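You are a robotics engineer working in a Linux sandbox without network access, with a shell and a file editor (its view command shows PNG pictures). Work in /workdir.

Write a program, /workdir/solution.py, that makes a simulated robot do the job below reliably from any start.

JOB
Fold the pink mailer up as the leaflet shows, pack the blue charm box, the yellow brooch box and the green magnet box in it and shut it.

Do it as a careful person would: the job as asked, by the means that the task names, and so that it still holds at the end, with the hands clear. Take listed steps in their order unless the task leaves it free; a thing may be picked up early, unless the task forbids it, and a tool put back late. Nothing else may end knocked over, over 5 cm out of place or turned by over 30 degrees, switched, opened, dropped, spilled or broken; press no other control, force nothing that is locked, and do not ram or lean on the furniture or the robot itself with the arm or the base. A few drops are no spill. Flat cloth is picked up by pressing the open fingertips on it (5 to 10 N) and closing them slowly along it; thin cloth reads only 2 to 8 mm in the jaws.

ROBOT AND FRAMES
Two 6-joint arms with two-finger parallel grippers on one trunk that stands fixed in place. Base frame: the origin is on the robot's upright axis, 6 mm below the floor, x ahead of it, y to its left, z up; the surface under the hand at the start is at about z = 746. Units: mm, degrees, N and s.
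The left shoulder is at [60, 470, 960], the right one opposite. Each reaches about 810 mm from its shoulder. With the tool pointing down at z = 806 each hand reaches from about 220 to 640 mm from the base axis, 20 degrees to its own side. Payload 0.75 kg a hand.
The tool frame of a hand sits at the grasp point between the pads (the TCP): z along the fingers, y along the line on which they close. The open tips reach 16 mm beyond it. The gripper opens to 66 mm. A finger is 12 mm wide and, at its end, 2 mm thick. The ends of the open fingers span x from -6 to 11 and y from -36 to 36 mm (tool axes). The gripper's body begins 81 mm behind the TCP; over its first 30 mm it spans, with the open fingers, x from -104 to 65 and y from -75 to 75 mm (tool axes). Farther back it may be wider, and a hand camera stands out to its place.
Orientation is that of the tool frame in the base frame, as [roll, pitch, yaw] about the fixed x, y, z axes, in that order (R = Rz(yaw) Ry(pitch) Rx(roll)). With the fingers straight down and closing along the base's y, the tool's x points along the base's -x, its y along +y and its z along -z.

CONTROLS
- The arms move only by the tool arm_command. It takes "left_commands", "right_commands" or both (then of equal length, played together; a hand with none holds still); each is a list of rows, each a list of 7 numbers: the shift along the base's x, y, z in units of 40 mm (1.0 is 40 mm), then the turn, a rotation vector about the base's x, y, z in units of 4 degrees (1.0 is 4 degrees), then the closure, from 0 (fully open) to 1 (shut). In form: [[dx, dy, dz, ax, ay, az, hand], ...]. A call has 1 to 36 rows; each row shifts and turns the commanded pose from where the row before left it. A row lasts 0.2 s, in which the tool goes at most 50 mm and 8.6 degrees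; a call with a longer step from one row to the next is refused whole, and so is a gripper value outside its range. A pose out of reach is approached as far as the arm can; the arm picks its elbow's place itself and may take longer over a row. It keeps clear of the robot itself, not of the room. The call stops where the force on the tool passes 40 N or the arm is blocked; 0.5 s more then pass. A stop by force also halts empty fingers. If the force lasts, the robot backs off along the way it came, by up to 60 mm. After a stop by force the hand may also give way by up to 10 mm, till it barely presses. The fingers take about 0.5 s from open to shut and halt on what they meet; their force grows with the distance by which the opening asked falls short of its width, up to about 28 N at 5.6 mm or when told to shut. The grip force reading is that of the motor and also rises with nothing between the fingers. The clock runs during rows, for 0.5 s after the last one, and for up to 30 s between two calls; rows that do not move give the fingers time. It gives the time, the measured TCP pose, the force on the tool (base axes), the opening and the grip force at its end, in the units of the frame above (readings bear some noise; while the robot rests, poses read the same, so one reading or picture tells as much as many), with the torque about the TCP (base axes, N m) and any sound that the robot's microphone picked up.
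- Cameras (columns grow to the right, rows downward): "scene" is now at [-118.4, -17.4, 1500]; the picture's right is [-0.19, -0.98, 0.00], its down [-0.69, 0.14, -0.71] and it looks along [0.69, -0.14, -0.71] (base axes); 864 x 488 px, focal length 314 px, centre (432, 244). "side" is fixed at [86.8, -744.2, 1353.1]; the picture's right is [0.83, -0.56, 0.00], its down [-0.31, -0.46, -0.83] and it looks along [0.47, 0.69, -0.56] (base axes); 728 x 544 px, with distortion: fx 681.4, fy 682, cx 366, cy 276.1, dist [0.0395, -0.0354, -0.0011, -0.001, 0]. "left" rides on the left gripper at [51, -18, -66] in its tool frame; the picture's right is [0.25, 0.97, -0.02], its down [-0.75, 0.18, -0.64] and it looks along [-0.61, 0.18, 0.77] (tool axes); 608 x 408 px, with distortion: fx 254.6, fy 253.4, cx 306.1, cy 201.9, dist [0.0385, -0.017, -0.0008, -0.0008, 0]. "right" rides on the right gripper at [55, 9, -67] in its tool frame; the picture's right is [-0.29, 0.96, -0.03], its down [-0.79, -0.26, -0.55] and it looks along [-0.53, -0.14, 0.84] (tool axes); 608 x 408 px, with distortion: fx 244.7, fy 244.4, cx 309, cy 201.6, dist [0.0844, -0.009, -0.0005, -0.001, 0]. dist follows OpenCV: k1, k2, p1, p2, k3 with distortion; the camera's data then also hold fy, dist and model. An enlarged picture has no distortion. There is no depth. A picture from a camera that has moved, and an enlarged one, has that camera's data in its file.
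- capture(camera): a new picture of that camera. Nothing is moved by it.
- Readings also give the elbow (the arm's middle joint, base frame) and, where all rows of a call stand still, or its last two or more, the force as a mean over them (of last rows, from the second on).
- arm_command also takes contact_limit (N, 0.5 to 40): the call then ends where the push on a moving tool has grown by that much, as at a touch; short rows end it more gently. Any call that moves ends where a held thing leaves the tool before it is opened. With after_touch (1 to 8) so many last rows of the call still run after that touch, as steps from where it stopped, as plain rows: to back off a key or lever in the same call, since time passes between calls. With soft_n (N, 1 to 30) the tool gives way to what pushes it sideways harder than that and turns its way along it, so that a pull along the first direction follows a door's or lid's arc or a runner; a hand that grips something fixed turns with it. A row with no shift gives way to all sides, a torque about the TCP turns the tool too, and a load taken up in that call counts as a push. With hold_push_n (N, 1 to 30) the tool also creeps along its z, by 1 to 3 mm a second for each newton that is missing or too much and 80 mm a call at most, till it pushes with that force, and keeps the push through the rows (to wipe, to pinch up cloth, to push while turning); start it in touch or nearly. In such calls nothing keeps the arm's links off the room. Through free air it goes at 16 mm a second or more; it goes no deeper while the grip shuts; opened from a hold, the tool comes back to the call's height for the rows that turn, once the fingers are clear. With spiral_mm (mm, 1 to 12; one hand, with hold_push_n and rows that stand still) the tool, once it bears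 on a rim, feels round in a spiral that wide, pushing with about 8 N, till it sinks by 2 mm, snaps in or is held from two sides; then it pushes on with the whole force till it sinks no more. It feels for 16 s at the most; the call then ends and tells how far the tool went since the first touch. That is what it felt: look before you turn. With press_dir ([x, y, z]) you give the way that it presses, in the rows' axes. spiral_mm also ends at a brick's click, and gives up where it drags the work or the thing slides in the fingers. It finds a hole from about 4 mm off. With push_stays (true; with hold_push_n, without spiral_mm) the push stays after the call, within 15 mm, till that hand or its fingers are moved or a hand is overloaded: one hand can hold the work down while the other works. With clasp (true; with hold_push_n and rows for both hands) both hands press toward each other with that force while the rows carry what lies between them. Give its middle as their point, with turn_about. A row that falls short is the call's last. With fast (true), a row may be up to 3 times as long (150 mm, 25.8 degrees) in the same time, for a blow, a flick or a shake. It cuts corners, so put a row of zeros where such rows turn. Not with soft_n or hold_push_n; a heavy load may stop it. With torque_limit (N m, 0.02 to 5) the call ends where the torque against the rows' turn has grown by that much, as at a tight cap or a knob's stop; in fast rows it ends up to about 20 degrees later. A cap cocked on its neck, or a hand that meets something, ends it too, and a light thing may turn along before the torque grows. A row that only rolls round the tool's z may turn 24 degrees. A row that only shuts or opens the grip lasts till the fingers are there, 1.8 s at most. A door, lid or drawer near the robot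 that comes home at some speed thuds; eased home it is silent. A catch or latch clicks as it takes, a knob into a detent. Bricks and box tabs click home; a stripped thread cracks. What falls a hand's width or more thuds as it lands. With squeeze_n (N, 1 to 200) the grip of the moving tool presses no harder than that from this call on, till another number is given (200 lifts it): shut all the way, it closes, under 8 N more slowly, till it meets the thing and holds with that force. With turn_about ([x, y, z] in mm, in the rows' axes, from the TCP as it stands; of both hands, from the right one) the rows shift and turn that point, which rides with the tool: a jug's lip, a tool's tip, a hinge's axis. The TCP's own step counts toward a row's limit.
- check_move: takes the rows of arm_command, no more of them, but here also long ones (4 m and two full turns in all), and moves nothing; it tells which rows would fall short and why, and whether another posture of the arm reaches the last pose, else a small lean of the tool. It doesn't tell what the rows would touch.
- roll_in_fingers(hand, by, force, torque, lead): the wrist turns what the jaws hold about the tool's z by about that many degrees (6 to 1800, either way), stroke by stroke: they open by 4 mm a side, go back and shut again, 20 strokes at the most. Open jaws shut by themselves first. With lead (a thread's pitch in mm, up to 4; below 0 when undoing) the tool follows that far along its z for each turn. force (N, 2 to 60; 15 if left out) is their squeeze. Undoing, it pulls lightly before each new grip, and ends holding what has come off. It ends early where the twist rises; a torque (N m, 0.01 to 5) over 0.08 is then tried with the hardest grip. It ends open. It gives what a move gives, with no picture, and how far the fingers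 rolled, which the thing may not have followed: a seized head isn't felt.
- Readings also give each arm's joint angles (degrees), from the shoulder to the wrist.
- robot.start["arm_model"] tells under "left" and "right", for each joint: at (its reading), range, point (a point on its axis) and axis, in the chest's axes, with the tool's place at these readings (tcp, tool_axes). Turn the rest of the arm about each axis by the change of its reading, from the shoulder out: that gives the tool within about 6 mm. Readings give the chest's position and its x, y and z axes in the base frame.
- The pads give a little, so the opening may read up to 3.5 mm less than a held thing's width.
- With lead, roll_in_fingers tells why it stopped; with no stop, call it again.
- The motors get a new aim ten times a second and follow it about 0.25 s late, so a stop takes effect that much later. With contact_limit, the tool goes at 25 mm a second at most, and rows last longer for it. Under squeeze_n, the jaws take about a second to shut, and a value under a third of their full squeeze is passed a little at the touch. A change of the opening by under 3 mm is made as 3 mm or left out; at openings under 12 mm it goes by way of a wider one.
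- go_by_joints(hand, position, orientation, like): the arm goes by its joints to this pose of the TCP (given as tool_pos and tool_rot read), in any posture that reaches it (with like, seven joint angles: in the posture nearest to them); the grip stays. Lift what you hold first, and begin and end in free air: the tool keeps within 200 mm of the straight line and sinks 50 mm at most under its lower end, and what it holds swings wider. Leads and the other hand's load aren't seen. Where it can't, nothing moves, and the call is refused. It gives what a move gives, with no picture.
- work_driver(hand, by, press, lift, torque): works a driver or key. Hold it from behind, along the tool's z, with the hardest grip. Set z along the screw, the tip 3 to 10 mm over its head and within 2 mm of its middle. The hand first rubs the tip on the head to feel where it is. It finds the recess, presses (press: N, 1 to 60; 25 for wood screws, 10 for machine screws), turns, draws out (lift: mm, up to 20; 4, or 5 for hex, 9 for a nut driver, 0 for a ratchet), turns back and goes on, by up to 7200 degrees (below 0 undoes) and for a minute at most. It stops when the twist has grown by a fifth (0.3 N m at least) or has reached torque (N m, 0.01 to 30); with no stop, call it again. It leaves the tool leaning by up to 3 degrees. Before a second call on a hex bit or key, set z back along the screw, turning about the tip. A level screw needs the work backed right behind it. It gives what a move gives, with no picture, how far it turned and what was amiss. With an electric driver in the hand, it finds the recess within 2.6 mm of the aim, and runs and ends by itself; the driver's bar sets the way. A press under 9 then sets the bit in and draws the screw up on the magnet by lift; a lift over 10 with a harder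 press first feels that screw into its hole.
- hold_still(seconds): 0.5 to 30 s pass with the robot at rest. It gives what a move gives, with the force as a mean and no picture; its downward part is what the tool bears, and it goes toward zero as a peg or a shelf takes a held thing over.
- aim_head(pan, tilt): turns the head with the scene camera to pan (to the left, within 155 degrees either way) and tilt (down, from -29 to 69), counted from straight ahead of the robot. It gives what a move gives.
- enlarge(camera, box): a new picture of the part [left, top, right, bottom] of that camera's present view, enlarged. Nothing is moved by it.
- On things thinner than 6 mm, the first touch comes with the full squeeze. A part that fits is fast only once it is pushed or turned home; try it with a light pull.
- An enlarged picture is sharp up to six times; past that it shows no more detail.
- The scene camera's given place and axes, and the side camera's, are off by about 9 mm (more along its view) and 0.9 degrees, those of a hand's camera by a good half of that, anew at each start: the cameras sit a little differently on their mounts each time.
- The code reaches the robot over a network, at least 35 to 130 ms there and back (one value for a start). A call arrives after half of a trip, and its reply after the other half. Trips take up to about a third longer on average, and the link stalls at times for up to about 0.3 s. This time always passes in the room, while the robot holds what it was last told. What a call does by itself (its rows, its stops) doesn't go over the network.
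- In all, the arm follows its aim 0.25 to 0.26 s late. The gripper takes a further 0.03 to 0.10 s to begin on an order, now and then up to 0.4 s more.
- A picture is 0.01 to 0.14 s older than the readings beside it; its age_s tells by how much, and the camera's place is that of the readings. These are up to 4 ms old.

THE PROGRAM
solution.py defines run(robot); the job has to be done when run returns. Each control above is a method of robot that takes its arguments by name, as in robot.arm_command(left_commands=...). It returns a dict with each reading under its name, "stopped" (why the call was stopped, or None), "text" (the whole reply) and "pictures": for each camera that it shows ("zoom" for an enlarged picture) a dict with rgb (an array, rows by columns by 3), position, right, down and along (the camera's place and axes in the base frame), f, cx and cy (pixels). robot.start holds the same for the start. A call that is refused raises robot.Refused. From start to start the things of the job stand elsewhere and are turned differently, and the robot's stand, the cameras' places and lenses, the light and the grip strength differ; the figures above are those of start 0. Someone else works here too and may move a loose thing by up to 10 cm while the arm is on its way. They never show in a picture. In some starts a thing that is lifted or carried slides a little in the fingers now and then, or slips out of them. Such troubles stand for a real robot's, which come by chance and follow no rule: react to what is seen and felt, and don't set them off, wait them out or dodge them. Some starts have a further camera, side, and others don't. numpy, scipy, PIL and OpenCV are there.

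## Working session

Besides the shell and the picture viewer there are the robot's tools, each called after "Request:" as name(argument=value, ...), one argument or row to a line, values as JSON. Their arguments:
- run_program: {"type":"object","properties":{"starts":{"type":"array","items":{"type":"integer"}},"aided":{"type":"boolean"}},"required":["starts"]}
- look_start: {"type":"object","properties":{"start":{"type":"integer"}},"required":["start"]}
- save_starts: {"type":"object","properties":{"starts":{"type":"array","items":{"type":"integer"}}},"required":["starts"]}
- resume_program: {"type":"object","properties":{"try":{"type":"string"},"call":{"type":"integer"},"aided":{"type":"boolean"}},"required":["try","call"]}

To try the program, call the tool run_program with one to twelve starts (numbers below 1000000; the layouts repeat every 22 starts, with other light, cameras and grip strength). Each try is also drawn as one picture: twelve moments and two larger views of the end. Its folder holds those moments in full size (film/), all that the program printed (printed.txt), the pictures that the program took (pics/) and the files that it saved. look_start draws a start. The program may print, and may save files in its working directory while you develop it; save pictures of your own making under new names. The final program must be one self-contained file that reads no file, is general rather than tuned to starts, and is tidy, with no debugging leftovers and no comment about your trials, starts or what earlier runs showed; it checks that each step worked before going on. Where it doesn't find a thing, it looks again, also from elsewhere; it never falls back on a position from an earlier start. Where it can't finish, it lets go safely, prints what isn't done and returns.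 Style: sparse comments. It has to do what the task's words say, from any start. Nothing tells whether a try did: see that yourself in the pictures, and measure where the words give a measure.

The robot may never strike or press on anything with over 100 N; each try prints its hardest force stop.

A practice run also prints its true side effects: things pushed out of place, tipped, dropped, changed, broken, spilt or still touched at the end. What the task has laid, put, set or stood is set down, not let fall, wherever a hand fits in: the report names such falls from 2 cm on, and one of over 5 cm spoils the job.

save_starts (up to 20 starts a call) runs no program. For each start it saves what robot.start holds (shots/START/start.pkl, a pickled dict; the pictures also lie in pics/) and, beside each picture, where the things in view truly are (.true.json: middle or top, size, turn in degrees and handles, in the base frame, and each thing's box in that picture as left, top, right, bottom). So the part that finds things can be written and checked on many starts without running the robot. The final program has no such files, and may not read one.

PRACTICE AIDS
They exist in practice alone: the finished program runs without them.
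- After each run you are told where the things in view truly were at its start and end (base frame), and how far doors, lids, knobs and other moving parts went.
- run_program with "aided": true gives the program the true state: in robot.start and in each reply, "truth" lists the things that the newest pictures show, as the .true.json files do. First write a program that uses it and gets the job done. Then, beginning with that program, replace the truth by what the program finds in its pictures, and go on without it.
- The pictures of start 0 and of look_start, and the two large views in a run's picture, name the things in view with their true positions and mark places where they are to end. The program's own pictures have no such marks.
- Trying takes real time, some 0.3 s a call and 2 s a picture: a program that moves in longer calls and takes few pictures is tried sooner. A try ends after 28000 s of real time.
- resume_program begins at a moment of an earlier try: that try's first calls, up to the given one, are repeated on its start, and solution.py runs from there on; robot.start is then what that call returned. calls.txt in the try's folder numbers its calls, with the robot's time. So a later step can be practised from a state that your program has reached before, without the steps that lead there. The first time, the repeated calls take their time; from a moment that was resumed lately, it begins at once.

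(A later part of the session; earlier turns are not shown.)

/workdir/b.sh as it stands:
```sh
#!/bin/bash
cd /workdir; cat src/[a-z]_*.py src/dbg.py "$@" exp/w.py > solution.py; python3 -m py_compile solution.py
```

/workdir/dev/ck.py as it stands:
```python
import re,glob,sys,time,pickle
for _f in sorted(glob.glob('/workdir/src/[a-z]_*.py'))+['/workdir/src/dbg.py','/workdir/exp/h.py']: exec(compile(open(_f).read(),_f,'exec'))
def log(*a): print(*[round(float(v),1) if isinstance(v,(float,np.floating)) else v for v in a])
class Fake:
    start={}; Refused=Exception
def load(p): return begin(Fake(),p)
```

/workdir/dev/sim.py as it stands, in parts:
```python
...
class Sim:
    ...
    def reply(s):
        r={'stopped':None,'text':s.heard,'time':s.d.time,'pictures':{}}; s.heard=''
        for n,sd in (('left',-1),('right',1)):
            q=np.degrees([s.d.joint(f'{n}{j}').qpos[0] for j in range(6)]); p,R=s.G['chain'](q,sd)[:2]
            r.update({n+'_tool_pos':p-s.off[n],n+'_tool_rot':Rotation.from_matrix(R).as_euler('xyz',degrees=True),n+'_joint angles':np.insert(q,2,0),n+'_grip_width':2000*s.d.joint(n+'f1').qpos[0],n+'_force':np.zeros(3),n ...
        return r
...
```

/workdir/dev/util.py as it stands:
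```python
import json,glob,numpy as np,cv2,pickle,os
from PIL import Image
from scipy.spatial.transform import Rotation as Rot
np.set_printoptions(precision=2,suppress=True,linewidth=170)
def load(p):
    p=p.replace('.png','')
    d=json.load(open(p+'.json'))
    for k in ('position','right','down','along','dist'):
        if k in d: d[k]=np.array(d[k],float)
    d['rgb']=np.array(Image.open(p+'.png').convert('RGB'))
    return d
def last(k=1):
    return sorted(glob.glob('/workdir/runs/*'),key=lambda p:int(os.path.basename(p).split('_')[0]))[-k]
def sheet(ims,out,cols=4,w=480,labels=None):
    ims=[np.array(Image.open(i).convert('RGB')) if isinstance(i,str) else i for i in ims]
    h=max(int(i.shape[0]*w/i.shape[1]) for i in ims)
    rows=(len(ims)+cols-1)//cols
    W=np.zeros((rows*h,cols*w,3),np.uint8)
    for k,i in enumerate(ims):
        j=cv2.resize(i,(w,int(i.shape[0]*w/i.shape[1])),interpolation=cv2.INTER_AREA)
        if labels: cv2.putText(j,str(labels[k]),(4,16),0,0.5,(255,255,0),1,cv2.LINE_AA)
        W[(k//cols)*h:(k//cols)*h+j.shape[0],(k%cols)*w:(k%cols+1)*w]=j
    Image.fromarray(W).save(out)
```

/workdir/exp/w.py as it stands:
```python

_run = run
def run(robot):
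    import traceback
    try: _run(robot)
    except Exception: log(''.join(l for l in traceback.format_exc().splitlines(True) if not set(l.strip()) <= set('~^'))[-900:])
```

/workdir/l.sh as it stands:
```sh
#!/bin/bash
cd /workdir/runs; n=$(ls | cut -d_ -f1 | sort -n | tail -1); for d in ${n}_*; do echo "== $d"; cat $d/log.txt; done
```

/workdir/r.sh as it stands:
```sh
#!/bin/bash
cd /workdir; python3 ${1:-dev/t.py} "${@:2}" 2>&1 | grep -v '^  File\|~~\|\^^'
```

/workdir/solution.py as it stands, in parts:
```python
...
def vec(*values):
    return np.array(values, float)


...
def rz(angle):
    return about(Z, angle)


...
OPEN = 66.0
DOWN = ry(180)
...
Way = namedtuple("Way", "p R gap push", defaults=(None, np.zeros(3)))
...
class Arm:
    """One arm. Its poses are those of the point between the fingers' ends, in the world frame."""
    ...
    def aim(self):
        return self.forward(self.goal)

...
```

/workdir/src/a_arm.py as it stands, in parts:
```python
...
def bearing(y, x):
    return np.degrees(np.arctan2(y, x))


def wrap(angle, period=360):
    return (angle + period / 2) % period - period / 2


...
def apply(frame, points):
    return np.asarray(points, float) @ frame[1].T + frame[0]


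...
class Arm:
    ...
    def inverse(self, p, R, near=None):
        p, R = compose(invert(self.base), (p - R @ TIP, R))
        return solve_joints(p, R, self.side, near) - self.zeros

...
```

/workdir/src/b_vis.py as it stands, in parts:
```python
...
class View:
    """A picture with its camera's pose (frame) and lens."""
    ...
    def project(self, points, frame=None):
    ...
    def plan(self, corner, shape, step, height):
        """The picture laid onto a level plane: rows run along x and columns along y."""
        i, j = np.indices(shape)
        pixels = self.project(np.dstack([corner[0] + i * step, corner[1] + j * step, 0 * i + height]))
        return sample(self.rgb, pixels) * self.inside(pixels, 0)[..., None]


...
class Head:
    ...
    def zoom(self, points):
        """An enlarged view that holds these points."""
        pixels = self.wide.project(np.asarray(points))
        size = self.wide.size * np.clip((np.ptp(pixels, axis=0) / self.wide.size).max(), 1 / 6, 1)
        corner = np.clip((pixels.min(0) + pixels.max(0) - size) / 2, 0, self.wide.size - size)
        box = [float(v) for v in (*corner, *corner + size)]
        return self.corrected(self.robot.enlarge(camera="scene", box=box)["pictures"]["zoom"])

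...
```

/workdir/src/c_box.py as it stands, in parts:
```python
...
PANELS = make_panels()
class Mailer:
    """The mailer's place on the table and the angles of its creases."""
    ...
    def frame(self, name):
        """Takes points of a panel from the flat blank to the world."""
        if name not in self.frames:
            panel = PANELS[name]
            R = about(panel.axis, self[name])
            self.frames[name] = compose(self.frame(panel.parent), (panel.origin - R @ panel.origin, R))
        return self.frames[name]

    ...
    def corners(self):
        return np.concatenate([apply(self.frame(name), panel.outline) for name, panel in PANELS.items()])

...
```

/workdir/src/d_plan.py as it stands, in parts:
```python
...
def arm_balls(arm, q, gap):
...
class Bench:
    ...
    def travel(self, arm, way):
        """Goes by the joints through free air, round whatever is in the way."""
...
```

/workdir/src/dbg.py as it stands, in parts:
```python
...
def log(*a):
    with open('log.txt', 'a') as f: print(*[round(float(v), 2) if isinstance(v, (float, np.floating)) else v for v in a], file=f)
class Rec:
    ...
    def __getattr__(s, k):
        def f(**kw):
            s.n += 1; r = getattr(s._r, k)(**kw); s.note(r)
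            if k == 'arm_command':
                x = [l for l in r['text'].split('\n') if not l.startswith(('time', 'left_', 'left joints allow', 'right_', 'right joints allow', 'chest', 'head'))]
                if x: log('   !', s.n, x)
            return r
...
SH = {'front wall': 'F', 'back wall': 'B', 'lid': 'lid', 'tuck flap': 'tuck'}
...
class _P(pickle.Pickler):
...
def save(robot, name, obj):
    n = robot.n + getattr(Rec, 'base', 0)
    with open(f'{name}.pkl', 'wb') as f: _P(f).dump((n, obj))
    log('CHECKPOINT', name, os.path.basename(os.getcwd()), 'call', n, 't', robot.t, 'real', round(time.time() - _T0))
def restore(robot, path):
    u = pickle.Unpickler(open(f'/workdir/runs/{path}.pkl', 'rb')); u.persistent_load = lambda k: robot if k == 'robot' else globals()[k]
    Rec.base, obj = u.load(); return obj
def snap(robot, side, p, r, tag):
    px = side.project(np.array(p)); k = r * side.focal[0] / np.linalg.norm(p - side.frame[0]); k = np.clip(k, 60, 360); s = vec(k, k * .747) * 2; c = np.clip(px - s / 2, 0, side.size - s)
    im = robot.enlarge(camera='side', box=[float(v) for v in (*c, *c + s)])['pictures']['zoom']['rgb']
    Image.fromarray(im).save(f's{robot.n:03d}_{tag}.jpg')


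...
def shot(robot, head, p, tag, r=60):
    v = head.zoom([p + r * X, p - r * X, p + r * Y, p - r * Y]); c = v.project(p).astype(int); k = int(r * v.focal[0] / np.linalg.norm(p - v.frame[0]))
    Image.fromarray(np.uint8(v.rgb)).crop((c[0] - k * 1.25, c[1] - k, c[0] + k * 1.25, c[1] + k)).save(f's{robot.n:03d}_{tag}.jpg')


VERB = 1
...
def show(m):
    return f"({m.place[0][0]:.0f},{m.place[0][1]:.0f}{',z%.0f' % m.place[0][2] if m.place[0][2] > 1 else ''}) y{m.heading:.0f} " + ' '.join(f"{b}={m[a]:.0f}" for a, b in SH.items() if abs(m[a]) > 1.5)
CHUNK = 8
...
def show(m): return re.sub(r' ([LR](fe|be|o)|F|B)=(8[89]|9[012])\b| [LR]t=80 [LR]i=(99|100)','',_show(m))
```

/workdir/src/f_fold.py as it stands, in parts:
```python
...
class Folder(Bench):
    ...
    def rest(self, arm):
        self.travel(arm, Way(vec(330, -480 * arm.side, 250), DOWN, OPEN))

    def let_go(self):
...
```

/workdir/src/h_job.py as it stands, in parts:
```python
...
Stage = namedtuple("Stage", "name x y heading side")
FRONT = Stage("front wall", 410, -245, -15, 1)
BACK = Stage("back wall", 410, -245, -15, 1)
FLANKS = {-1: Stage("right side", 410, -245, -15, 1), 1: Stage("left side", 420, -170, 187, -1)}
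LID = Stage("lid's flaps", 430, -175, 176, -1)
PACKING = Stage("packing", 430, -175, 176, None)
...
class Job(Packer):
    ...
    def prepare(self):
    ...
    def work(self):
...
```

```bash
cd /workdir && python3 - <<'E'
import re
s=open('src/h_job.py').read()
s=s.replace('"front wall", 410, -245, -15','"front wall", 410, -240, -8').replace('"back wall", 410, -245, -15','"back wall", 395, -240, -10').replace('"right side", 410, -245, -15','"right side", 410, -240, -5').replace('420, -170, 187','405, -160, 192').replace('430, -175, 176','400, -155, 192')
open('src/h_job.py','w').write(s)
s=open('src/f_fold.py').read()
s=s.replace('''        self.travel(arm, Way(vec(330, -480 * arm.side, 250), DOWN, OPEN))
''','''        """Takes a hand out of the way and out of the view."""
        p = vec(330, -480 * arm.side, 250)
        if np.linalg.norm(arm.aim[0] - p) > 70:
            roll = np.clip(arm.goal[5], -120, 120) - arm.inverse(p, DOWN)[5]
            self.travel(arm, Way(p, DOWN @ rz(arm.side * roll)))
''')
open('src/f_fold.py','w').write(s)
E
cat > exp/h.py <<'E'
PEEK = False
class Aided(Job):
    M0 = None
    def true_state(s):
        T = s.robot.T; m = T['pink mailer']
        yaw = s.mailer.heading + wrap(m['yaw'] + 90 - s.mailer.heading, 180); Q = rz(yaw)
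        if s.M0 is None: s.M0 = vec(*m['centre'][:2], 0) - s.mailer.place[0]; log('M0', s.M0)
        def pitch(n, sign):
            a = vec(*T[n]['axis']) @ Q * (1 if 'left' in n else -1); return wrap(bearing(sign * a[2], a[0]) - 90) + 90
        for wall, part, sign in (('front wall', 'front ear', -1), ('back wall', 'back ear', 1), ('lid', 'lid wing', 1)):
            for n in ('left ' + part, 'right ' + part):
                if 'axis' in T.get(n, {}) and T[n]['n'] > T.get(wall, {'n': -9})['n'] + 2:
                    T[wall] = dict(n=T[n]['n'], now=pitch(n, sign) - (T['back wall']['now'] if wall == 'lid' else 0))
        return Mailer((vec(*m['centre'][:2], 0) - s.M0, Q), s.mailer.angles | {n: T[n]['now'] for n in SH if n in T and T[n]['n'] > s.robot.n - 3})
    def peek(s, tag, pic=True):
        if not PEEK: return
        shot(s.robot, s.head, s.mailer.place[0] + 60 * Z, tag.replace(' ', '_'), 170) if PEEK == 'head' or not s.side else snap(s.robot, s.side, s.mailer.place[0] + 70 * Z, 200, tag.replace(' ', '_'))
        log(f'{s.robot.t:.0f}s', tag, show(s.true_state()), 't', s.robot.T['pink mailer']['tilt'], 'w', s.right.width, np.int_(s.right.reply['right_force']))
    def observe(s, result=None):
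        s.rest(s.right)
        c = s.mailer.place[0]; v = s.head.zoom(np.r_[s.mailer.corners(), c + 150 * np.array([X, -X, Y, -Y, Z * 1.6 + X * .6])])
        if s.side: s.robot.capture(camera='side')
        prior = s.mailer; s.mailer = s.true_state()
        pickle.dump(dict(rgb=np.uint8(v.rgb), frame=v.frame, focal=v.focal, centre=v.centre, place=s.mailer.place, angles=s.mailer.angles, prior=(prior.place, prior.angles), result=result,
                         balls=[arm_balls(a, a.joints, a.width)[:2] for a in (s.left, s.right)], T=s.robot.T, M0=s.M0), open(f'v{s.robot.n:03d}.pkl', 'wb'))
        s.check(show(s.mailer))
    def check(s, text):
        n = s.robot.n + getattr(Rec, 'base', 0)
        with open(f'c{n}.pkl', 'wb') as f: _P(f).dump((n, s))
        log(f'  c{n} {s.robot.t:.0f}s/{time.time() - _T0:.0f}', text)
    def map_table(s, *a):
        super().map_table(*a); C = s.clutter
        o = s.head.wide.plan(C.CORNER, C.SHAPE, C.STEP, 0); o[C.map == 0] = [255, 0, 0]; Image.fromarray(np.uint8(o[::-1, ::-1])).save(f'm{s.robot.n:03d}.png')
        if not a:
            v = s.head.zoom([(200, -130, 0), (200, 370, 0), (580, -130, 0), (580, 370, 0)]); s.true_state()
            pickle.dump(dict(rgb=np.uint8(v.rgb), frame=v.frame, focal=v.focal, centre=v.centre, T=s.robot.T, M0=s.M0), open(f'b{s.robot.n:03d}.pkl', 'wb'))
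def new(robot, cls=None):
    robot = Rec(robot); j = (cls or Aided)(robot); P = robot.start['pictures']; j.side = View(P['side']) if 'side' in P else None; return j
def begin(robot, path):
    robot = Rec(robot); o = restore(robot, path)
    for n, a in o.mailer.angles.items(): robot.T.setdefault(n, dict(now=a, n=-9))
    return o

View.__getstate__ = lambda s: {k: v for k, v in s.__dict__.items() if k != 'rgb'}
Arm.__getstate__ = lambda s: s.__dict__ | {'reply': {k: v for k, v in s.reply.items() if k != 'pictures'}}
E
cat > exp/e.py <<'E'
def run(robot):
    global CHUNK, VERB; VERB = 0; CHUNK = 99
    j = new(robot); j.prepare(); j.work()
E
./b.sh exp/h.py exp/e.py
```

```text
(no output)
```

Request:
run_program(
  starts=[26,32,35],
  aided=true,
)

```text
start 26: the program ran to its end; ended at 384 s after 170 calls; force stops 0; side effects: mailer left inner is still touched; picture: runs/055_start26/film.png
truly, at the start (base frame, mm): pink mailer middle [352.0, -175.0, 738.0], turned -107.0 degrees; blue charm box middle [356.0, 130.0, 749.0], turned -27.0 degrees; pink mailer inside top [356.0, -176.0, 739.0], turned -107.0 degrees; yellow brooch box middle [432.0, 106.0, 749.0], turned 86.0 degrees; green magnet box middle [269.0, 134.0, 749.0], turned 88.0 degrees; white order tray middle [344.0, 126.0, 742.0], turned -96.0 degrees; pink mailer left inner wall middle [410.0, 11.0, 738.0], turned to 0.0 degrees (shut 90.0, open 0.0); pink mailer back wall middle [436.0, -201.0, 738.0], turned to -0.0 degrees (shut 90.0, open 0.0); pink mailer left wall top middle [400.0, -22.0, 738.0], turned to 0.0 degrees (shut 90.0, open 0.0); pink mailer left front ear middle [304.0, -39.0, 738.0], turned to -0.0 degrees (shut 90.0, open 0.0); pink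 mailer front wall middle [268.0, -148.0, 738.0], turned to 0.0 degrees (shut 90.0, open 0.0); pink mailer left outer wall middle [389.0, -55.0, 738.0], turned to -0.0 degrees (shut 90.0, open 0.0); pink mailer right outer wall middle [314.0, -294.0, 738.0], turned to -0.0 degrees (shut 90.0, open 0.0); pink mailer right back ear middle [400.0, -310.0, 738.0], turned to 0.0 degrees (shut 90.0, open 0.0); pink mailer left back ear middle [469.0, -91.0, 738.0], turned to 0.0 degrees (shut 90.0, open 0.0); pink mailer right front ear middle [235.0, -258.0, 738.0], turned to -0.0 degrees (shut 90.0, open 0.0)
truly, at the end (base frame, mm): pink mailer middle [354.0, -212.0, 738.0], turned -99.0 degrees; blue charm box middle [356.0, 130.0, 749.0], turned -27.0 degrees; pink mailer inside top [358.0, -212.0, 739.0], turned -99.0 degrees; yellow brooch box middle [432.0, 106.0, 749.0], turned 86.0 degrees; green magnet box middle [269.0, 134.0, 749.0], turned 88.0 degrees; pink mailer left inner wall middle [384.0, -20.0, 738.0], turned to 0.4 degrees (shut 90.0, open 0.0); pink mailer left wall top middle [378.0, -54.0, 738.0], turned to -0.4 degrees (shut 90.0, open 0.0); pink mailer left outer wall middle [373.0, -88.0, 738.0], turned to -0.0 degrees (shut 90.0, open 0.0); pink mailer left front ear middle [308.0, -90.0, 768.0], turned to -17.6 degrees (shut 90.0, open 0.0); pink mailer left back ear middle [457.0, -111.0, 738.0], turned to 1.0 degrees (shut 90.0, open 0.0); white order tray middle [344.0, 126.0, 742.0], turned -96.0 degrees; pink mailer front wall middle [298.0, -203.0, 769.0], turned to 89.5 degrees (shut 90.0, open 0.0); pink mailer left lid wing middle [543.0, -134.0, 738.0], turned to 0.9 degrees (shut 90.0, open 0.0); pink mailer back wall middle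 [442.0, -225.0, 738.0], turned to -0.0 degrees (shut 90.0, open 0.0); pink mailer lid middle [527.0, -238.0, 738.0], turned to 0.0 degrees (shut 90.0, open 0.0); pink mailer right inner wall middle [325.0, -404.0, 738.0], turned to -0.1 degrees (shut 90.0, open 0.0)
truly, parts that move: pink mailer left inner wall turns from 90 (shut) to 0 (open) degrees: 0 at the start, 0 to 3.4 on the way, 0.4 at the end; pink mailer back wall turns from 90 (shut) to 0 (open) degrees: -0 at the start, -1.4 to -0 on the way, -0 at the end; pink mailer left wall top turns from 90 (shut) to 0 (open) degrees: 0 at the start, -0.5 to 2.3 on the way, -0.4 at the end; pink mailer left front ear turns from 90 (shut) to 0 (open) degrees: -0 at the start, -36.8 to -0 on the way, -17.6 at the end; pink mailer front wall turns from 90 (shut) to 0 (open) degrees: 0 at the start, 0 to 150.5 on the way, 89.5 at the end; pink mailer left outer wall turns from 90 (shut) to 0 (open) degrees: -0 at the start, -5.2 to 0.3 on the way, -0 at the end; pink mailer right outer wall turns from 90 (shut) to 0 (open) degrees: -0 at the start, -0 to 0.2 on the way, 0 at the end; pink mailer right back ear turns from 90 (shut) to 0 (open) degrees: 0 at the start, 0 to 0.1 on the way, 0.1 at the end

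start 32: the program ran to its end; ended at 65 s after 34 calls; force stops 1, the hardest at 40 N; side effects: mailer right side is still touched; picture: runs/055_start32/film.png
truly, at the start (base frame, mm): pink mailer middle [334.0, -254.0, 745.0], turned -146.0 degrees; blue charm box middle [521.0, -2.0, 756.0], turned 43.0 degrees; pink mailer inside top [336.0, -257.0, 746.0], turned -146.0 degrees; yellow brooch box middle [446.0, 15.0, 756.0], turned -136.0 degrees; green magnet box middle [348.0, 4.0, 756.0], turned -22.0 degrees; pink mailer left lid wing middle [519.0, -340.0, 745.0], turned to 0.0 degrees (shut 90.0, open 0.0); pink mailer lid middle [431.0, -398.0, 745.0], turned to -0.0 degrees (shut 90.0, open 0.0); pink mailer back wall middle [383.0, -327.0, 745.0], turned to -0.0 degrees (shut 90.0, open 0.0); pink mailer left back ear middle [478.0, -261.0, 745.0], turned to 0.0 degrees (shut 90.0, open 0.0); white order tray middle [438.0, 14.0, 749.0], turned -98.0 degrees; pink mailer tuck flap middle [478.0, -467.0, 745.0], turned to -0.0 degrees (shut 90.0, open 0.0); pink mailer left front ear middle [381.0, -118.0, 745.0], turned to -0.0 degrees (shut 90.0, open 0.0); pink mailer right lid wing middle [344.0, -457.0, 745.0], turned to 0.0 degrees (shut 90.0, open 0.0); pink mailer left outer wall middle [438.0, -184.0, 745.0], turned to -0.0 degrees (shut 90.0, open 0.0); pink mailer right back ear middle [287.0, -390.0, 745.0], turned to 0.0 degrees (shut 90.0, open 0.0); pink mailer left wall top middle [467.0, -164.0, 745.0], turned to 0.0 degrees (shut 90.0, open 0.0)
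truly, at the end (base frame, mm): pink mailer middle [340.0, -252.0, 745.0], turned -146.0 degrees; blue charm box middle [521.0, -2.0, 756.0], turned 43.0 degrees; pink mailer inside top [342.0, -255.0, 746.0], turned -146.0 degrees; yellow brooch box middle [446.0, 15.0, 756.0], turned -136.0 degrees; green magnet box middle [348.0, 4.0, 756.0], turned -22.0 degrees; pink mailer right outer wall middle [236.0, -322.0, 745.0], turned to -0.0 degrees (shut 90.0, open 0.0); pink mailer right wall top middle [207.0, -342.0, 745.0], turned to 0.3 degrees (shut 90.0, open 0.0); pink mailer right inner wall middle [179.0, -361.0, 745.0], turned to -0.0 degrees (shut 90.0, open 0.0); pink mailer right front ear middle [196.0, -245.0, 745.0], turned to 0.1 degrees (shut 90.0, open 0.0); pink mailer right back ear middle [293.0, -388.0, 745.0], turned to 0.1 degrees (shut 90.0, open 0.0); pink mailer front wall middle [290.0, -180.0, 745.0], turned to 0.0 degrees (shut 90.0, open 0.0); pink mailer back wall middle [389.0, -325.0, 745.0], turned to -0.0 degrees (shut 90.0, open 0.0); pink mailer right lid wing middle [351.0, -456.0, 745.0], turned to 0.1 degrees (shut 90.0, open 0.0); pink mailer lid middle [438.0, -396.0, 745.0], turned to 0.0 degrees (shut 90.0, open 0.0); pink mailer left outer wall middle [443.0, -182.0, 745.0], turned to 0.0 degrees (shut 90.0, open 0.0); pink mailer left front ear middle [386.0, -116.0, 745.0], turned to -0.0 degrees (shut 90.0, open 0.0)
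truly, parts that move: pink mailer left lid wing turns from 90 (shut) to 0 (open) degrees: 0 at the start, 0 to 0 on the way, 0 at the end; pink mailer lid turns from 90 (shut) to 0 (open) degrees: -0 at the start, -0 to -0 on the way, 0 at the end; pink mailer back wall turns from 90 (shut) to 0 (open) degrees: -0 at the start, -0 to -0 on the way, -0 at the end; pink mailer left back ear turns from 90 (shut) to 0 (open) degrees: 0 at the start, 0 to 0 on the way, 0 at the end; pink mailer tuck flap turns from 90 (shut) to 0 (open) degrees: -0 at the start, -0 to -0 on the way, -0 at the end; pink mailer left front ear turns from 90 (shut) to 0 (open) degrees: -0 at the start, -0 to -0 on the way, -0 at the end; pink mailer right lid wing turns from 90 (shut) to 0 (open) degrees: 0 at the start, 0 to 0.1 on the way, 0.1 at the end; pink mailer left outer wall turns from 90 (shut) to 0 (open) degrees: -0 at the start, -0 to -0 on the way, 0 at the end

start 35: the program ran to its end; ended at 332 s after 147 calls; force stops 1, the hardest at 46 N; side effects: none; picture: runs/055_start35/film.png
truly, at the start (base frame, mm): pink mailer middle [353.0, -433.0, 751.0], turned -53.0 degrees; blue charm box middle [414.0, 86.0, 762.0], turned 133.0 degrees; pink mailer inside top [356.0, -430.0, 752.0], turned -53.0 degrees; yellow brooch box middle [371.0, 16.0, 762.0], turned 30.0 degrees; green magnet box middle [333.0, -46.0, 762.0], turned -44.0 degrees; white order tray middle [360.0, 26.0, 756.0], turned -29.0 degrees; apple doll arm middle [547.0, 88.0, 770.0], turned -104.0 degrees; red hat flower middle [609.0, 21.0, 767.0], turned -104.0 degrees; pink mailer left lid wing middle [429.0, -243.0, 751.0], turned to 0.0 degrees (shut 90.0, open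 0.0); pink doll bodice middle [577.0, 159.0, 774.0], turned -104.0 degrees; pink mailer left front ear middle [215.0, -394.0, 751.0], turned to -0.0 degrees (shut 90.0, open 0.0); pink mailer left outer wall middle [278.0, -333.0, 751.0], turned to -0.0 degrees (shut 90.0, open 0.0); pink mailer left back ear middle [353.0, -289.0, 751.0], turned to 0.0 degrees (shut 90.0, open 0.0); yellow doll collar middle [628.0, 82.0, 765.0], turned -104.0 degrees; pink mailer left wall top middle [256.0, -305.0, 751.0], turned to 0.0 degrees (shut 90.0, open 0.0); pink mailer front wall middle [283.0, -486.0, 751.0], turned to 0.0 degrees (shut 90.0, open 0.0)
truly, at the end (base frame, mm): pink mailer middle [496.0, -256.0, 751.0], turned -55.0 degrees; blue charm box middle [417.0, 114.0, 762.0], turned 134.0 degrees; pink mailer inside top [499.0, -253.0, 752.0], turned -55.0 degrees; yellow brooch box middle [375.0, 44.0, 762.0], turned 30.0 degrees; green magnet box middle [337.0, -19.0, 762.0], turned -44.0 degrees; pink mailer left front ear middle [375.0, -200.0, 779.0], turned to 0.0 degrees (shut 90.0, open 0.0); pink mailer left inner wall middle [384.0, -97.0, 751.0], turned to 0.0 degrees (shut 90.0, open 0.0); pink mailer left wall top middle [404.0, -125.0, 751.0], turned to -0.1 degrees (shut 90.0, open 0.0); pink mailer left outer wall middle [424.0, -153.0, 751.0], turned to 0.0 degrees (shut 90.0, open 0.0); pink mailer front wall middle [441.0, -294.0, 780.0], turned to 71.1 degrees (shut 90.0, open 0.0); pink mailer left back ear middle [500.0, -112.0, 751.0], turned to 0.4 degrees (shut 90.0, open 0.0); white order tray middle [363.0, 54.0, 756.0], turned -29.0 degrees; pink mailer back wall middle [568.0, -205.0, 751.0], turned to -0.0 degrees (shut 90.0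, open 0.0); pink mailer right front ear middle [508.0, -388.0, 779.0], turned to 0.0 degrees (shut 90.0, open 0.0); pink mailer left lid wing middle [578.0, -69.0, 751.0], turned to 0.4 degrees (shut 90.0, open 0.0); pink mailer right outer wall middle [568.0, -358.0, 751.0], turned to 0.1 degrees (shut 90.0, open 0.0)
truly, parts that move: pink mailer left lid wing turns from 90 (shut) to 0 (open) degrees: 0 at the start, 0 to 0.4 on the way, 0.4 at the end; pink mailer left front ear turns from 90 (shut) to 0 (open) degrees: -0 at the start, -0 to -0 on the way, 0 at the end; pink mailer left outer wall turns from 90 (shut) to 0 (open) degrees: -0 at the start, -4 to 0.3 on the way, 0 at the end; pink mailer left back ear turns from 90 (shut) to 0 (open) degrees: 0 at the start, 0 to 0.5 on the way, 0.4 at the end; pink mailer left wall top turns from 90 (shut) to 0 (open) degrees: 0 at the start, -0.2 to 1.5 on the way, -0.1 at the end; pink mailer front wall turns from 90 (shut) to 0 (open) degrees: 0 at the start, 0 to 125.3 on the way, 71.1 at the end; pink mailer left inner wall turns from 90 (shut) to 0 (open) degrees: 0 at the start, 0 to 2 on the way, 0 at the end; pink mailer back wall turns from 90 (shut) to 0 (open) degrees: -0 at the start, -0.6 to 0.2 on the way, -0 at the end
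```

```bash
cd /workdir && ./l.sh | cut -c1-210
```

```text
== 055_start26
M0 [14.8 -1.6  0. ]
cal right 9 [0.8 1.7 0.7 1.8 1.  1.  0.5 0.5 1. ] [-10.    6.1   6.    0.1  -0.2  -1.7   0.   -0.1   0.4   2.3  -1.9   0.3  -0.   -0.3   1.   -0.3  -0.1   0. ]
  c29 53s/47 (337,-173) y-17 
  c31 53s/48 (337,-173) y-17 
  place front wall 236.89 [ 340. -255.    0.] 16.0
  c38 78s/81 (346,-239) y8 
  c44 92s/94 (346,-253) y12 
cal left 9 [1.3 1.  0.9 1.2 1.  0.6 1.5 1.3 1. ] [-1.6  1.6  7.3 -0.2 -0.1  0.7 -0.2 -0.2  0.6  2.5  1.8 -0.9 -0.1  0.   0.2  0.2 -0.1 -0. ]
  c66 135s/127 (346,-253) y12 
> prise the front wall
  c71 146s/136 (345,-253) y12 
> prise the front wall
  c84 181s/187 (347,-253) y12 F=16
> raise the front wall
   plan r 44@-100:269[0/20 rail(181,-389,98)] 44@-100:96 44@-100 42@-61 53@-42 41@-67 41@-90
   travel short 19.35
  c95 212s/252 (348,-253) y12 F=73
> crease the front wall
  c107 245s/295 (348,-253) y12 Lfe=-18 Rfe=-18
> prise the lid
  place back wall 4.5 [ 335. -210.    0.] -10.0
  c111 254s/306 (343,-246) y12 Lfe=-18 Rfe=-18
  c122 274s/325 (336,-210) y-9 Lfe=-18 Rfe=-18
> prise the lid
  c127 284s/334 (336,-210) y-9 Lfe=-18 Rfe=-18
> prise the lid
  c144 324s/382 (338,-210) y-9 Lfe=-18 Rfe=-18
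> prise the lid
  c157 354s/416 (339,-210) y-9 Lfe=-18 Rfe=-18
> prise the lid
  c170 384s/453 (339,-210) y-9 Lfe=-18 Rfe=-18
Traceback (most recent call last):
  File "solution.py", line 1586, in run
    try: _run(robot)
  File "solution.py", line 1581, in run
    j = new(robot); j.prepare(); j.work()
  File "solution.py", line 1444, in work
    raise Trouble(f"could not {step.name}")
<run_path>.Trouble: could not prise the lid

== 055_start32
M0 [-11.3   5.9   0. ]
cal right 9 [1.1 0.7 1.3 2.4 1.3 1.1 1.4 1.8 1.2] [  8.  -10.6  -0.9   0.1   0.4  -0.5  -0.8  -0.2  -0.7   4.9  -0.8  -0.   -0.1  -0.2   0.9  -0.2  -0.2   0. ]
  c29 55s/49 (345,-260) y-56 
  c31 55s/50 (345,-260) y-56 
  place front wall 35.52 [ 390. -285.    0.] 10.0
   ! 34 ['stops so far: 1, the hardest at 40 N', 'stopped in row 10 (right hand): the force on the tool passed its limit at 40 N (the readings are from after the stop); the commanded pose is now the measured on
y", line 1586, in run
    try: _run(robot)
  File "solution.py", line 1581, in run
    j = new(robot); j.prepare(); j.work()
  File "solution.py", line 1310, in prepare
    self.settle(FRONT)
  File "solution.py", line 1429, in settle
    self.do(*(shove(p, a) for a in (swing, swing - 360 * np.sign(swing)) if abs(a) < 240))
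  File "solution.py", line 849, in do
    next(action, None)
  File "solution.py", line 993, in drag
    arm.move(ways[2:], 35)
  File "solution.py", line 234, in move
    self.play(steps, speed, free)
  File "solution.py", line 256, in play
    self.send(commands + commands[-1:])
  File "solution.py", line 281, in send
    raise Trouble(f"the {self.name} arm was {why}")
<run_path>.Trouble: the right arm was stopped in row 10 (right hand): the force on the tool passed its limit at 40 N (the readings are from after the stop); the commanded pose is now the measured one

== 055_start35
M0 [-8.8  5.   0. ]
cal right 9 [0.8 1.  1.7 1.  0.9 0.8 1.1 1.6 1.6] [ 2.8 -1.3 -9.4 -0.2 -0.3  0.4 -0.   0.3 -0.2 -2.9 -0.5 -0.4 -0.1 -0.1  0.9 -0.3 -0.1  0. ]
  c29 53s/47 (362,-438) y37 
  c31 53s/49 (362,-438) y37 
  place front wall 26.97 [ 380. -360.    0.] 16.0
  c38 70s/70 (367,-367) y24 
  c44 84s/81 (368,-367) y23 
  c50 98s/92 (368,-367) y23 
cal left 9 [0.8 0.6 1.  1.1 1.1 1.5 0.9 0.6 1.5] [  1.7  -5.6 -10.8   0.3  -0.4  -1.2   0.3   0.3  -0.1  -3.7  -0.8  -2.4  -0.2   0.1   0.1   0.3  -0.1  -0. ]
  c71 134s/121 (368,-367) y23 
> prise the front wall
  c76 146s/131 (368,-367) y23 
> prise the front wall
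   ! 82 ['stops so far: 1, the hardest at 46 N', 'stopped in row 7 (right hand): the force on the tool passed its limit at 46 N (the readings are from after the stop); the commanded pose is now the measured one
TROUBLE the right arm was stopped in row 7 (right hand): the force on the tool passed its limit at 46 N (the readings are from after the stop); the commanded pose is now the measured one
   ! 83 ['stops so far: 1, the hardest at 46 N']
   ! 84 ['stops so far: 1, the hardest at 46 N']
   ! 85 ['stops so far: 1, the hardest at 46 N']
  c87 166s/157 (370,-366) y24 
> prise the front wall
  place front wall -7.79 [ 369.8 -366.     0. ] 24.0
> prise the front wall
   ! 88 ['stops so far: 1, the hardest at 46 N']
   ! 89 ['stops so far: 1, the hardest at 46 N']
   ! 90 ['stops so far: 1, the hardest at 46 N']
   ! 91 ['stops so far: 1, the hardest at 46 N']
   ! 92 ['stops so far: 1, the hardest at 46 N']
   ! 93 ['stops so far: 1, the hardest at 46 N']
   ! 94 ['stops so far: 1, the hardest at 46 N']
   ! 95 ['stops so far: 1, the hardest at 46 N']
   ! 96 ['stops so far: 1, the hardest at 46 N']
   ! 97 ['stops so far: 1, the hardest at 46 N']
   ! 98 ['stops so far: 1, the hardest at 46 N']
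  c100 198s/202 (370,-366) y24 F=15
> raise the front wall
   ! 101 ['stops so far: 1, the hardest at 46 N']
   ! 102 ['stops so far: 1, the hardest at 46 N']
   ! 103 ['stops so far: 1, the hardest at 46 N']
   ! 104 ['stops so far: 1, the hardest at 46 N']
   ! 105 ['stops so far: 1, the hardest at 46 N']
   ! 107 ['stops so far: 1, the hardest at 46 N']
   ! 108 ['stops so far: 1, the hardest at 46 N']
   ! 109 ['stops so far: 1, the hardest at 46 N']
  c111 230s/241 (376,-367) y24 F=71
> crease the front wall
   ! 112 ['stops so far: 1, the hardest at 46 N']
   ! 113 ['stops so far: 1, the hardest at 46 N']
   ! 114 ['stops so far: 1, the hardest at 46 N']
   ! 115 ['stops so far: 1, the hardest at 46 N']
   ! 116 ['stops so far: 1, the hardest at 46 N']
   ! 117 ['stops so far: 1, the hardest at 46 N']
   ! 119 ['stops so far: 1, the hardest at 46 N']
   ! 120 ['stops so far: 1, the hardest at 46 N']
   ! 121 ['stops so far: 1, the hardest at 46 N']
  c123 264s/275 (440,-333) y30 F=71
> crease the front wall
   ! 124 ['stops so far: 1, the hardest at 46 N']
   ! 125 ['stops so far: 1, the hardest at 46 N']
   ! 126 ['stops so far: 1, the hardest at 46 N']
   ! 127 ['stops so far: 1, the hardest at 46 N']
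   ! 128 ['stops so far: 1, the hardest at 46 N']
   ! 129 ['stops so far: 1, the hardest at 46 N']
   ! 131 ['stops so far: 1, the hardest at 46 N']
   ! 132 ['stops so far: 1, the hardest at 46 N']
   ! 133 ['stops so far: 1, the hardest at 46 N']
  c135 298s/316 (472,-299) y28 F=71
> crease the front wall
   ! 136 ['stops so far: 1, the hardest at 46 N']
   ! 137 ['stops so far: 1, the hardest at 46 N']
   ! 138 ['stops so far: 1, the hardest at 46 N']
   ! 139 ['stops so far: 1, the hardest at 46 N']
   ! 140 ['stops so far: 1, the hardest at 46 N']
   ! 141 ['stops so far: 1, the hardest at 46 N']
   ! 143 ['stops so far: 1, the hardest at 46 N']
   ! 144 ['stops so far: 1, the hardest at 46 N']
   ! 145 ['stops so far: 1, the hardest at 46 N']
  c147 332s/363 (505,-261) y35 F=71
Traceback (most recent call last):
  File "solution.py", line 1586, in run
    try: _run(robot)
  File "solution.py", line 1581, in run
    j = new(robot); j.prepare(); j.work()
  File "solution.py", line 1444, in work
    raise Trouble(f"could not {step.name}")
<run_path>.Trouble: could not crease the front wall
```

```bash
cd /workdir && sed -i "s/'chest', 'head'))\]/'chest', 'head', 'stops so'))]/; s/log('   !', s.n, x)/log('   !', s.n, str(x)[:130])/" src/dbg.py; tail -3 runs/055_start32/calls.txt | cut -c1-300; cd dev; python3 -c "
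from util import *
sheet(sorted(glob.glob('../runs/055_*/m0*.png'))+[sorted(glob.glob(f'../runs/055_start{s}/pics/*zoom.png'))[k] for s,k in ((26,-1),(35,6),(35,-4))],'../pics/s.png',3,520)"
```

```text
32 60.3 s arm_command
33 62.5 s arm_command
34 65.1 s arm_command
```

View /workdir/pics/s.png

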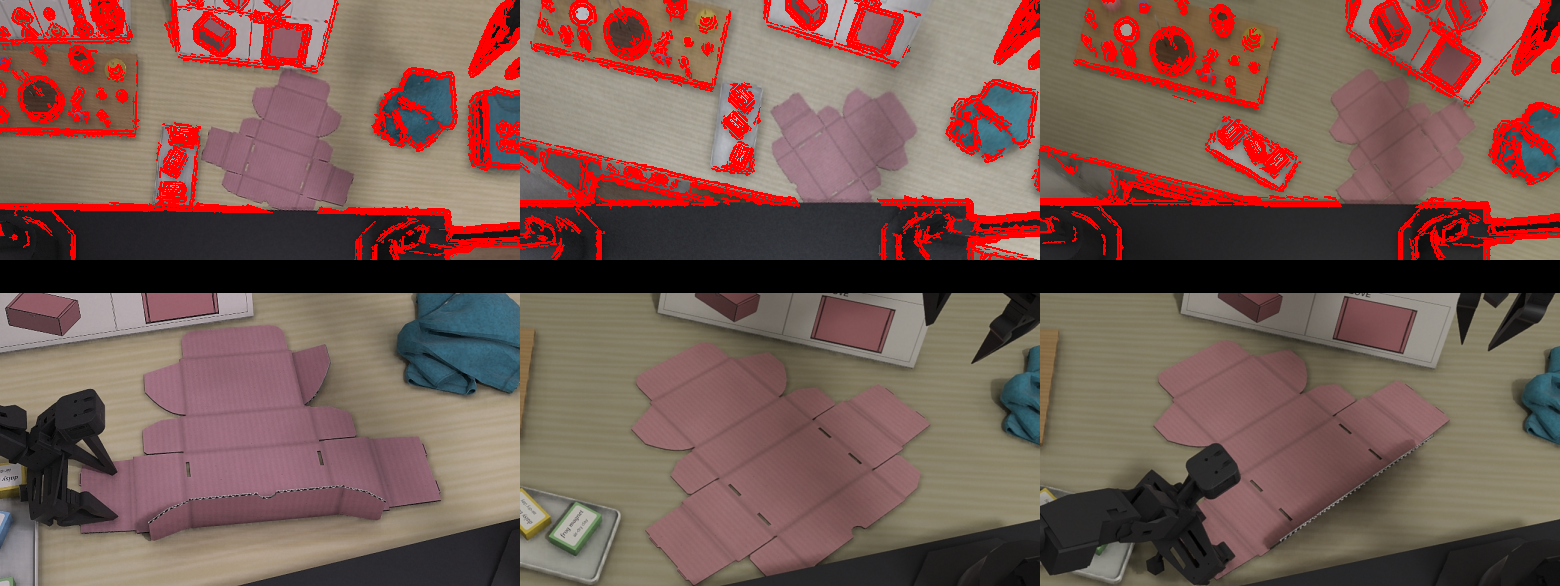

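```bash
cd /workdir && cat > dev/vd.py <<'E'
exec(open('/workdir/dev/ck.py').read())
sys.path.insert(0,'/workdir/dev'); import util
def dump(f):
    d=pickle.load(open(f,'rb')); v=View.__new__(View); v.rgb=np.float32(d['rgb']); v.frame=d['frame']; v.focal=d['focal']; v.centre=d['centre']; v.dist=np.zeros(5); v.size=vec(*v.rgb.shape[1::-1])
    return v,(Mailer(d['place'],d['angles']) if 'place' in d else None),d
def crop(v,m,k=2,pad=14):
    p=v.project(m.corners()); a=np.maximum(0,p.min(0)-pad).astype(int); b=np.minimum(v.size,p.max(0)+pad).astype(int)
    im=cv2.resize(np.uint8(255*(v.rgb[a[1]:b[1],a[0]:b[0]]/255)**.8),None,fx=k,fy=k,interpolation=cv2.INTER_CUBIC)
    return im,lambda P:(v.project(P)-a+.5)*k-.5
E
cat > dev/t.py <<'E'
exec(open('/workdir/dev/vd.py').read())
F=sorted(glob.glob('runs/*/v*.pkl')); print(len(F), ' '.join(f[5:8]+f[-8:-4] for f in F if '055' not in f))
ims=[]
for f in [glob.glob('runs/041*/v*.pkl'),glob.glob('runs/050*/v*.pkl'),glob.glob('runs/051*/v*.pkl'),glob.glob('runs/053*/v*.pkl')]:
    v,m,d=dump(sorted(f)[-2 if '050' in f[0] else -1]); im,P=crop(v,m,3)
    for n,p in PANELS.items(): cv2.polylines(im,[np.int32(P(apply(m.frame(n),p.outline))*8)],True,(0,255,0),1,cv2.LINE_AA,3)
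    ims.append(im)
util.sheet(ims,'pics/s.png',2,750)
E
./r.sh
```

```text
97 024v006 024v017 024v028 024v034 026v002 027v002 027v038 028v006 028v017 028v028 028v039 028v050 028v061 029v006 029v017 029v034 029v045 029v074 031v013 031v026 031v039 031v068 032v013 033v013 033v030 033v059 034v018 034v035 034v050 037v014 038v032 038v062 039v009 039v018 039v027 039v036 041v014 041v029 041v048 041v063 041v078 043v017 044v015 045v027 046v024 047v026 048v004 048v019 049v002 049v007 049v020 049v034 050v013 050v027 050v042 050v056 050v070 050v083 051v004 051v018 051v023 051v037 051v051 051v065 052v030 053v036 053v039
```

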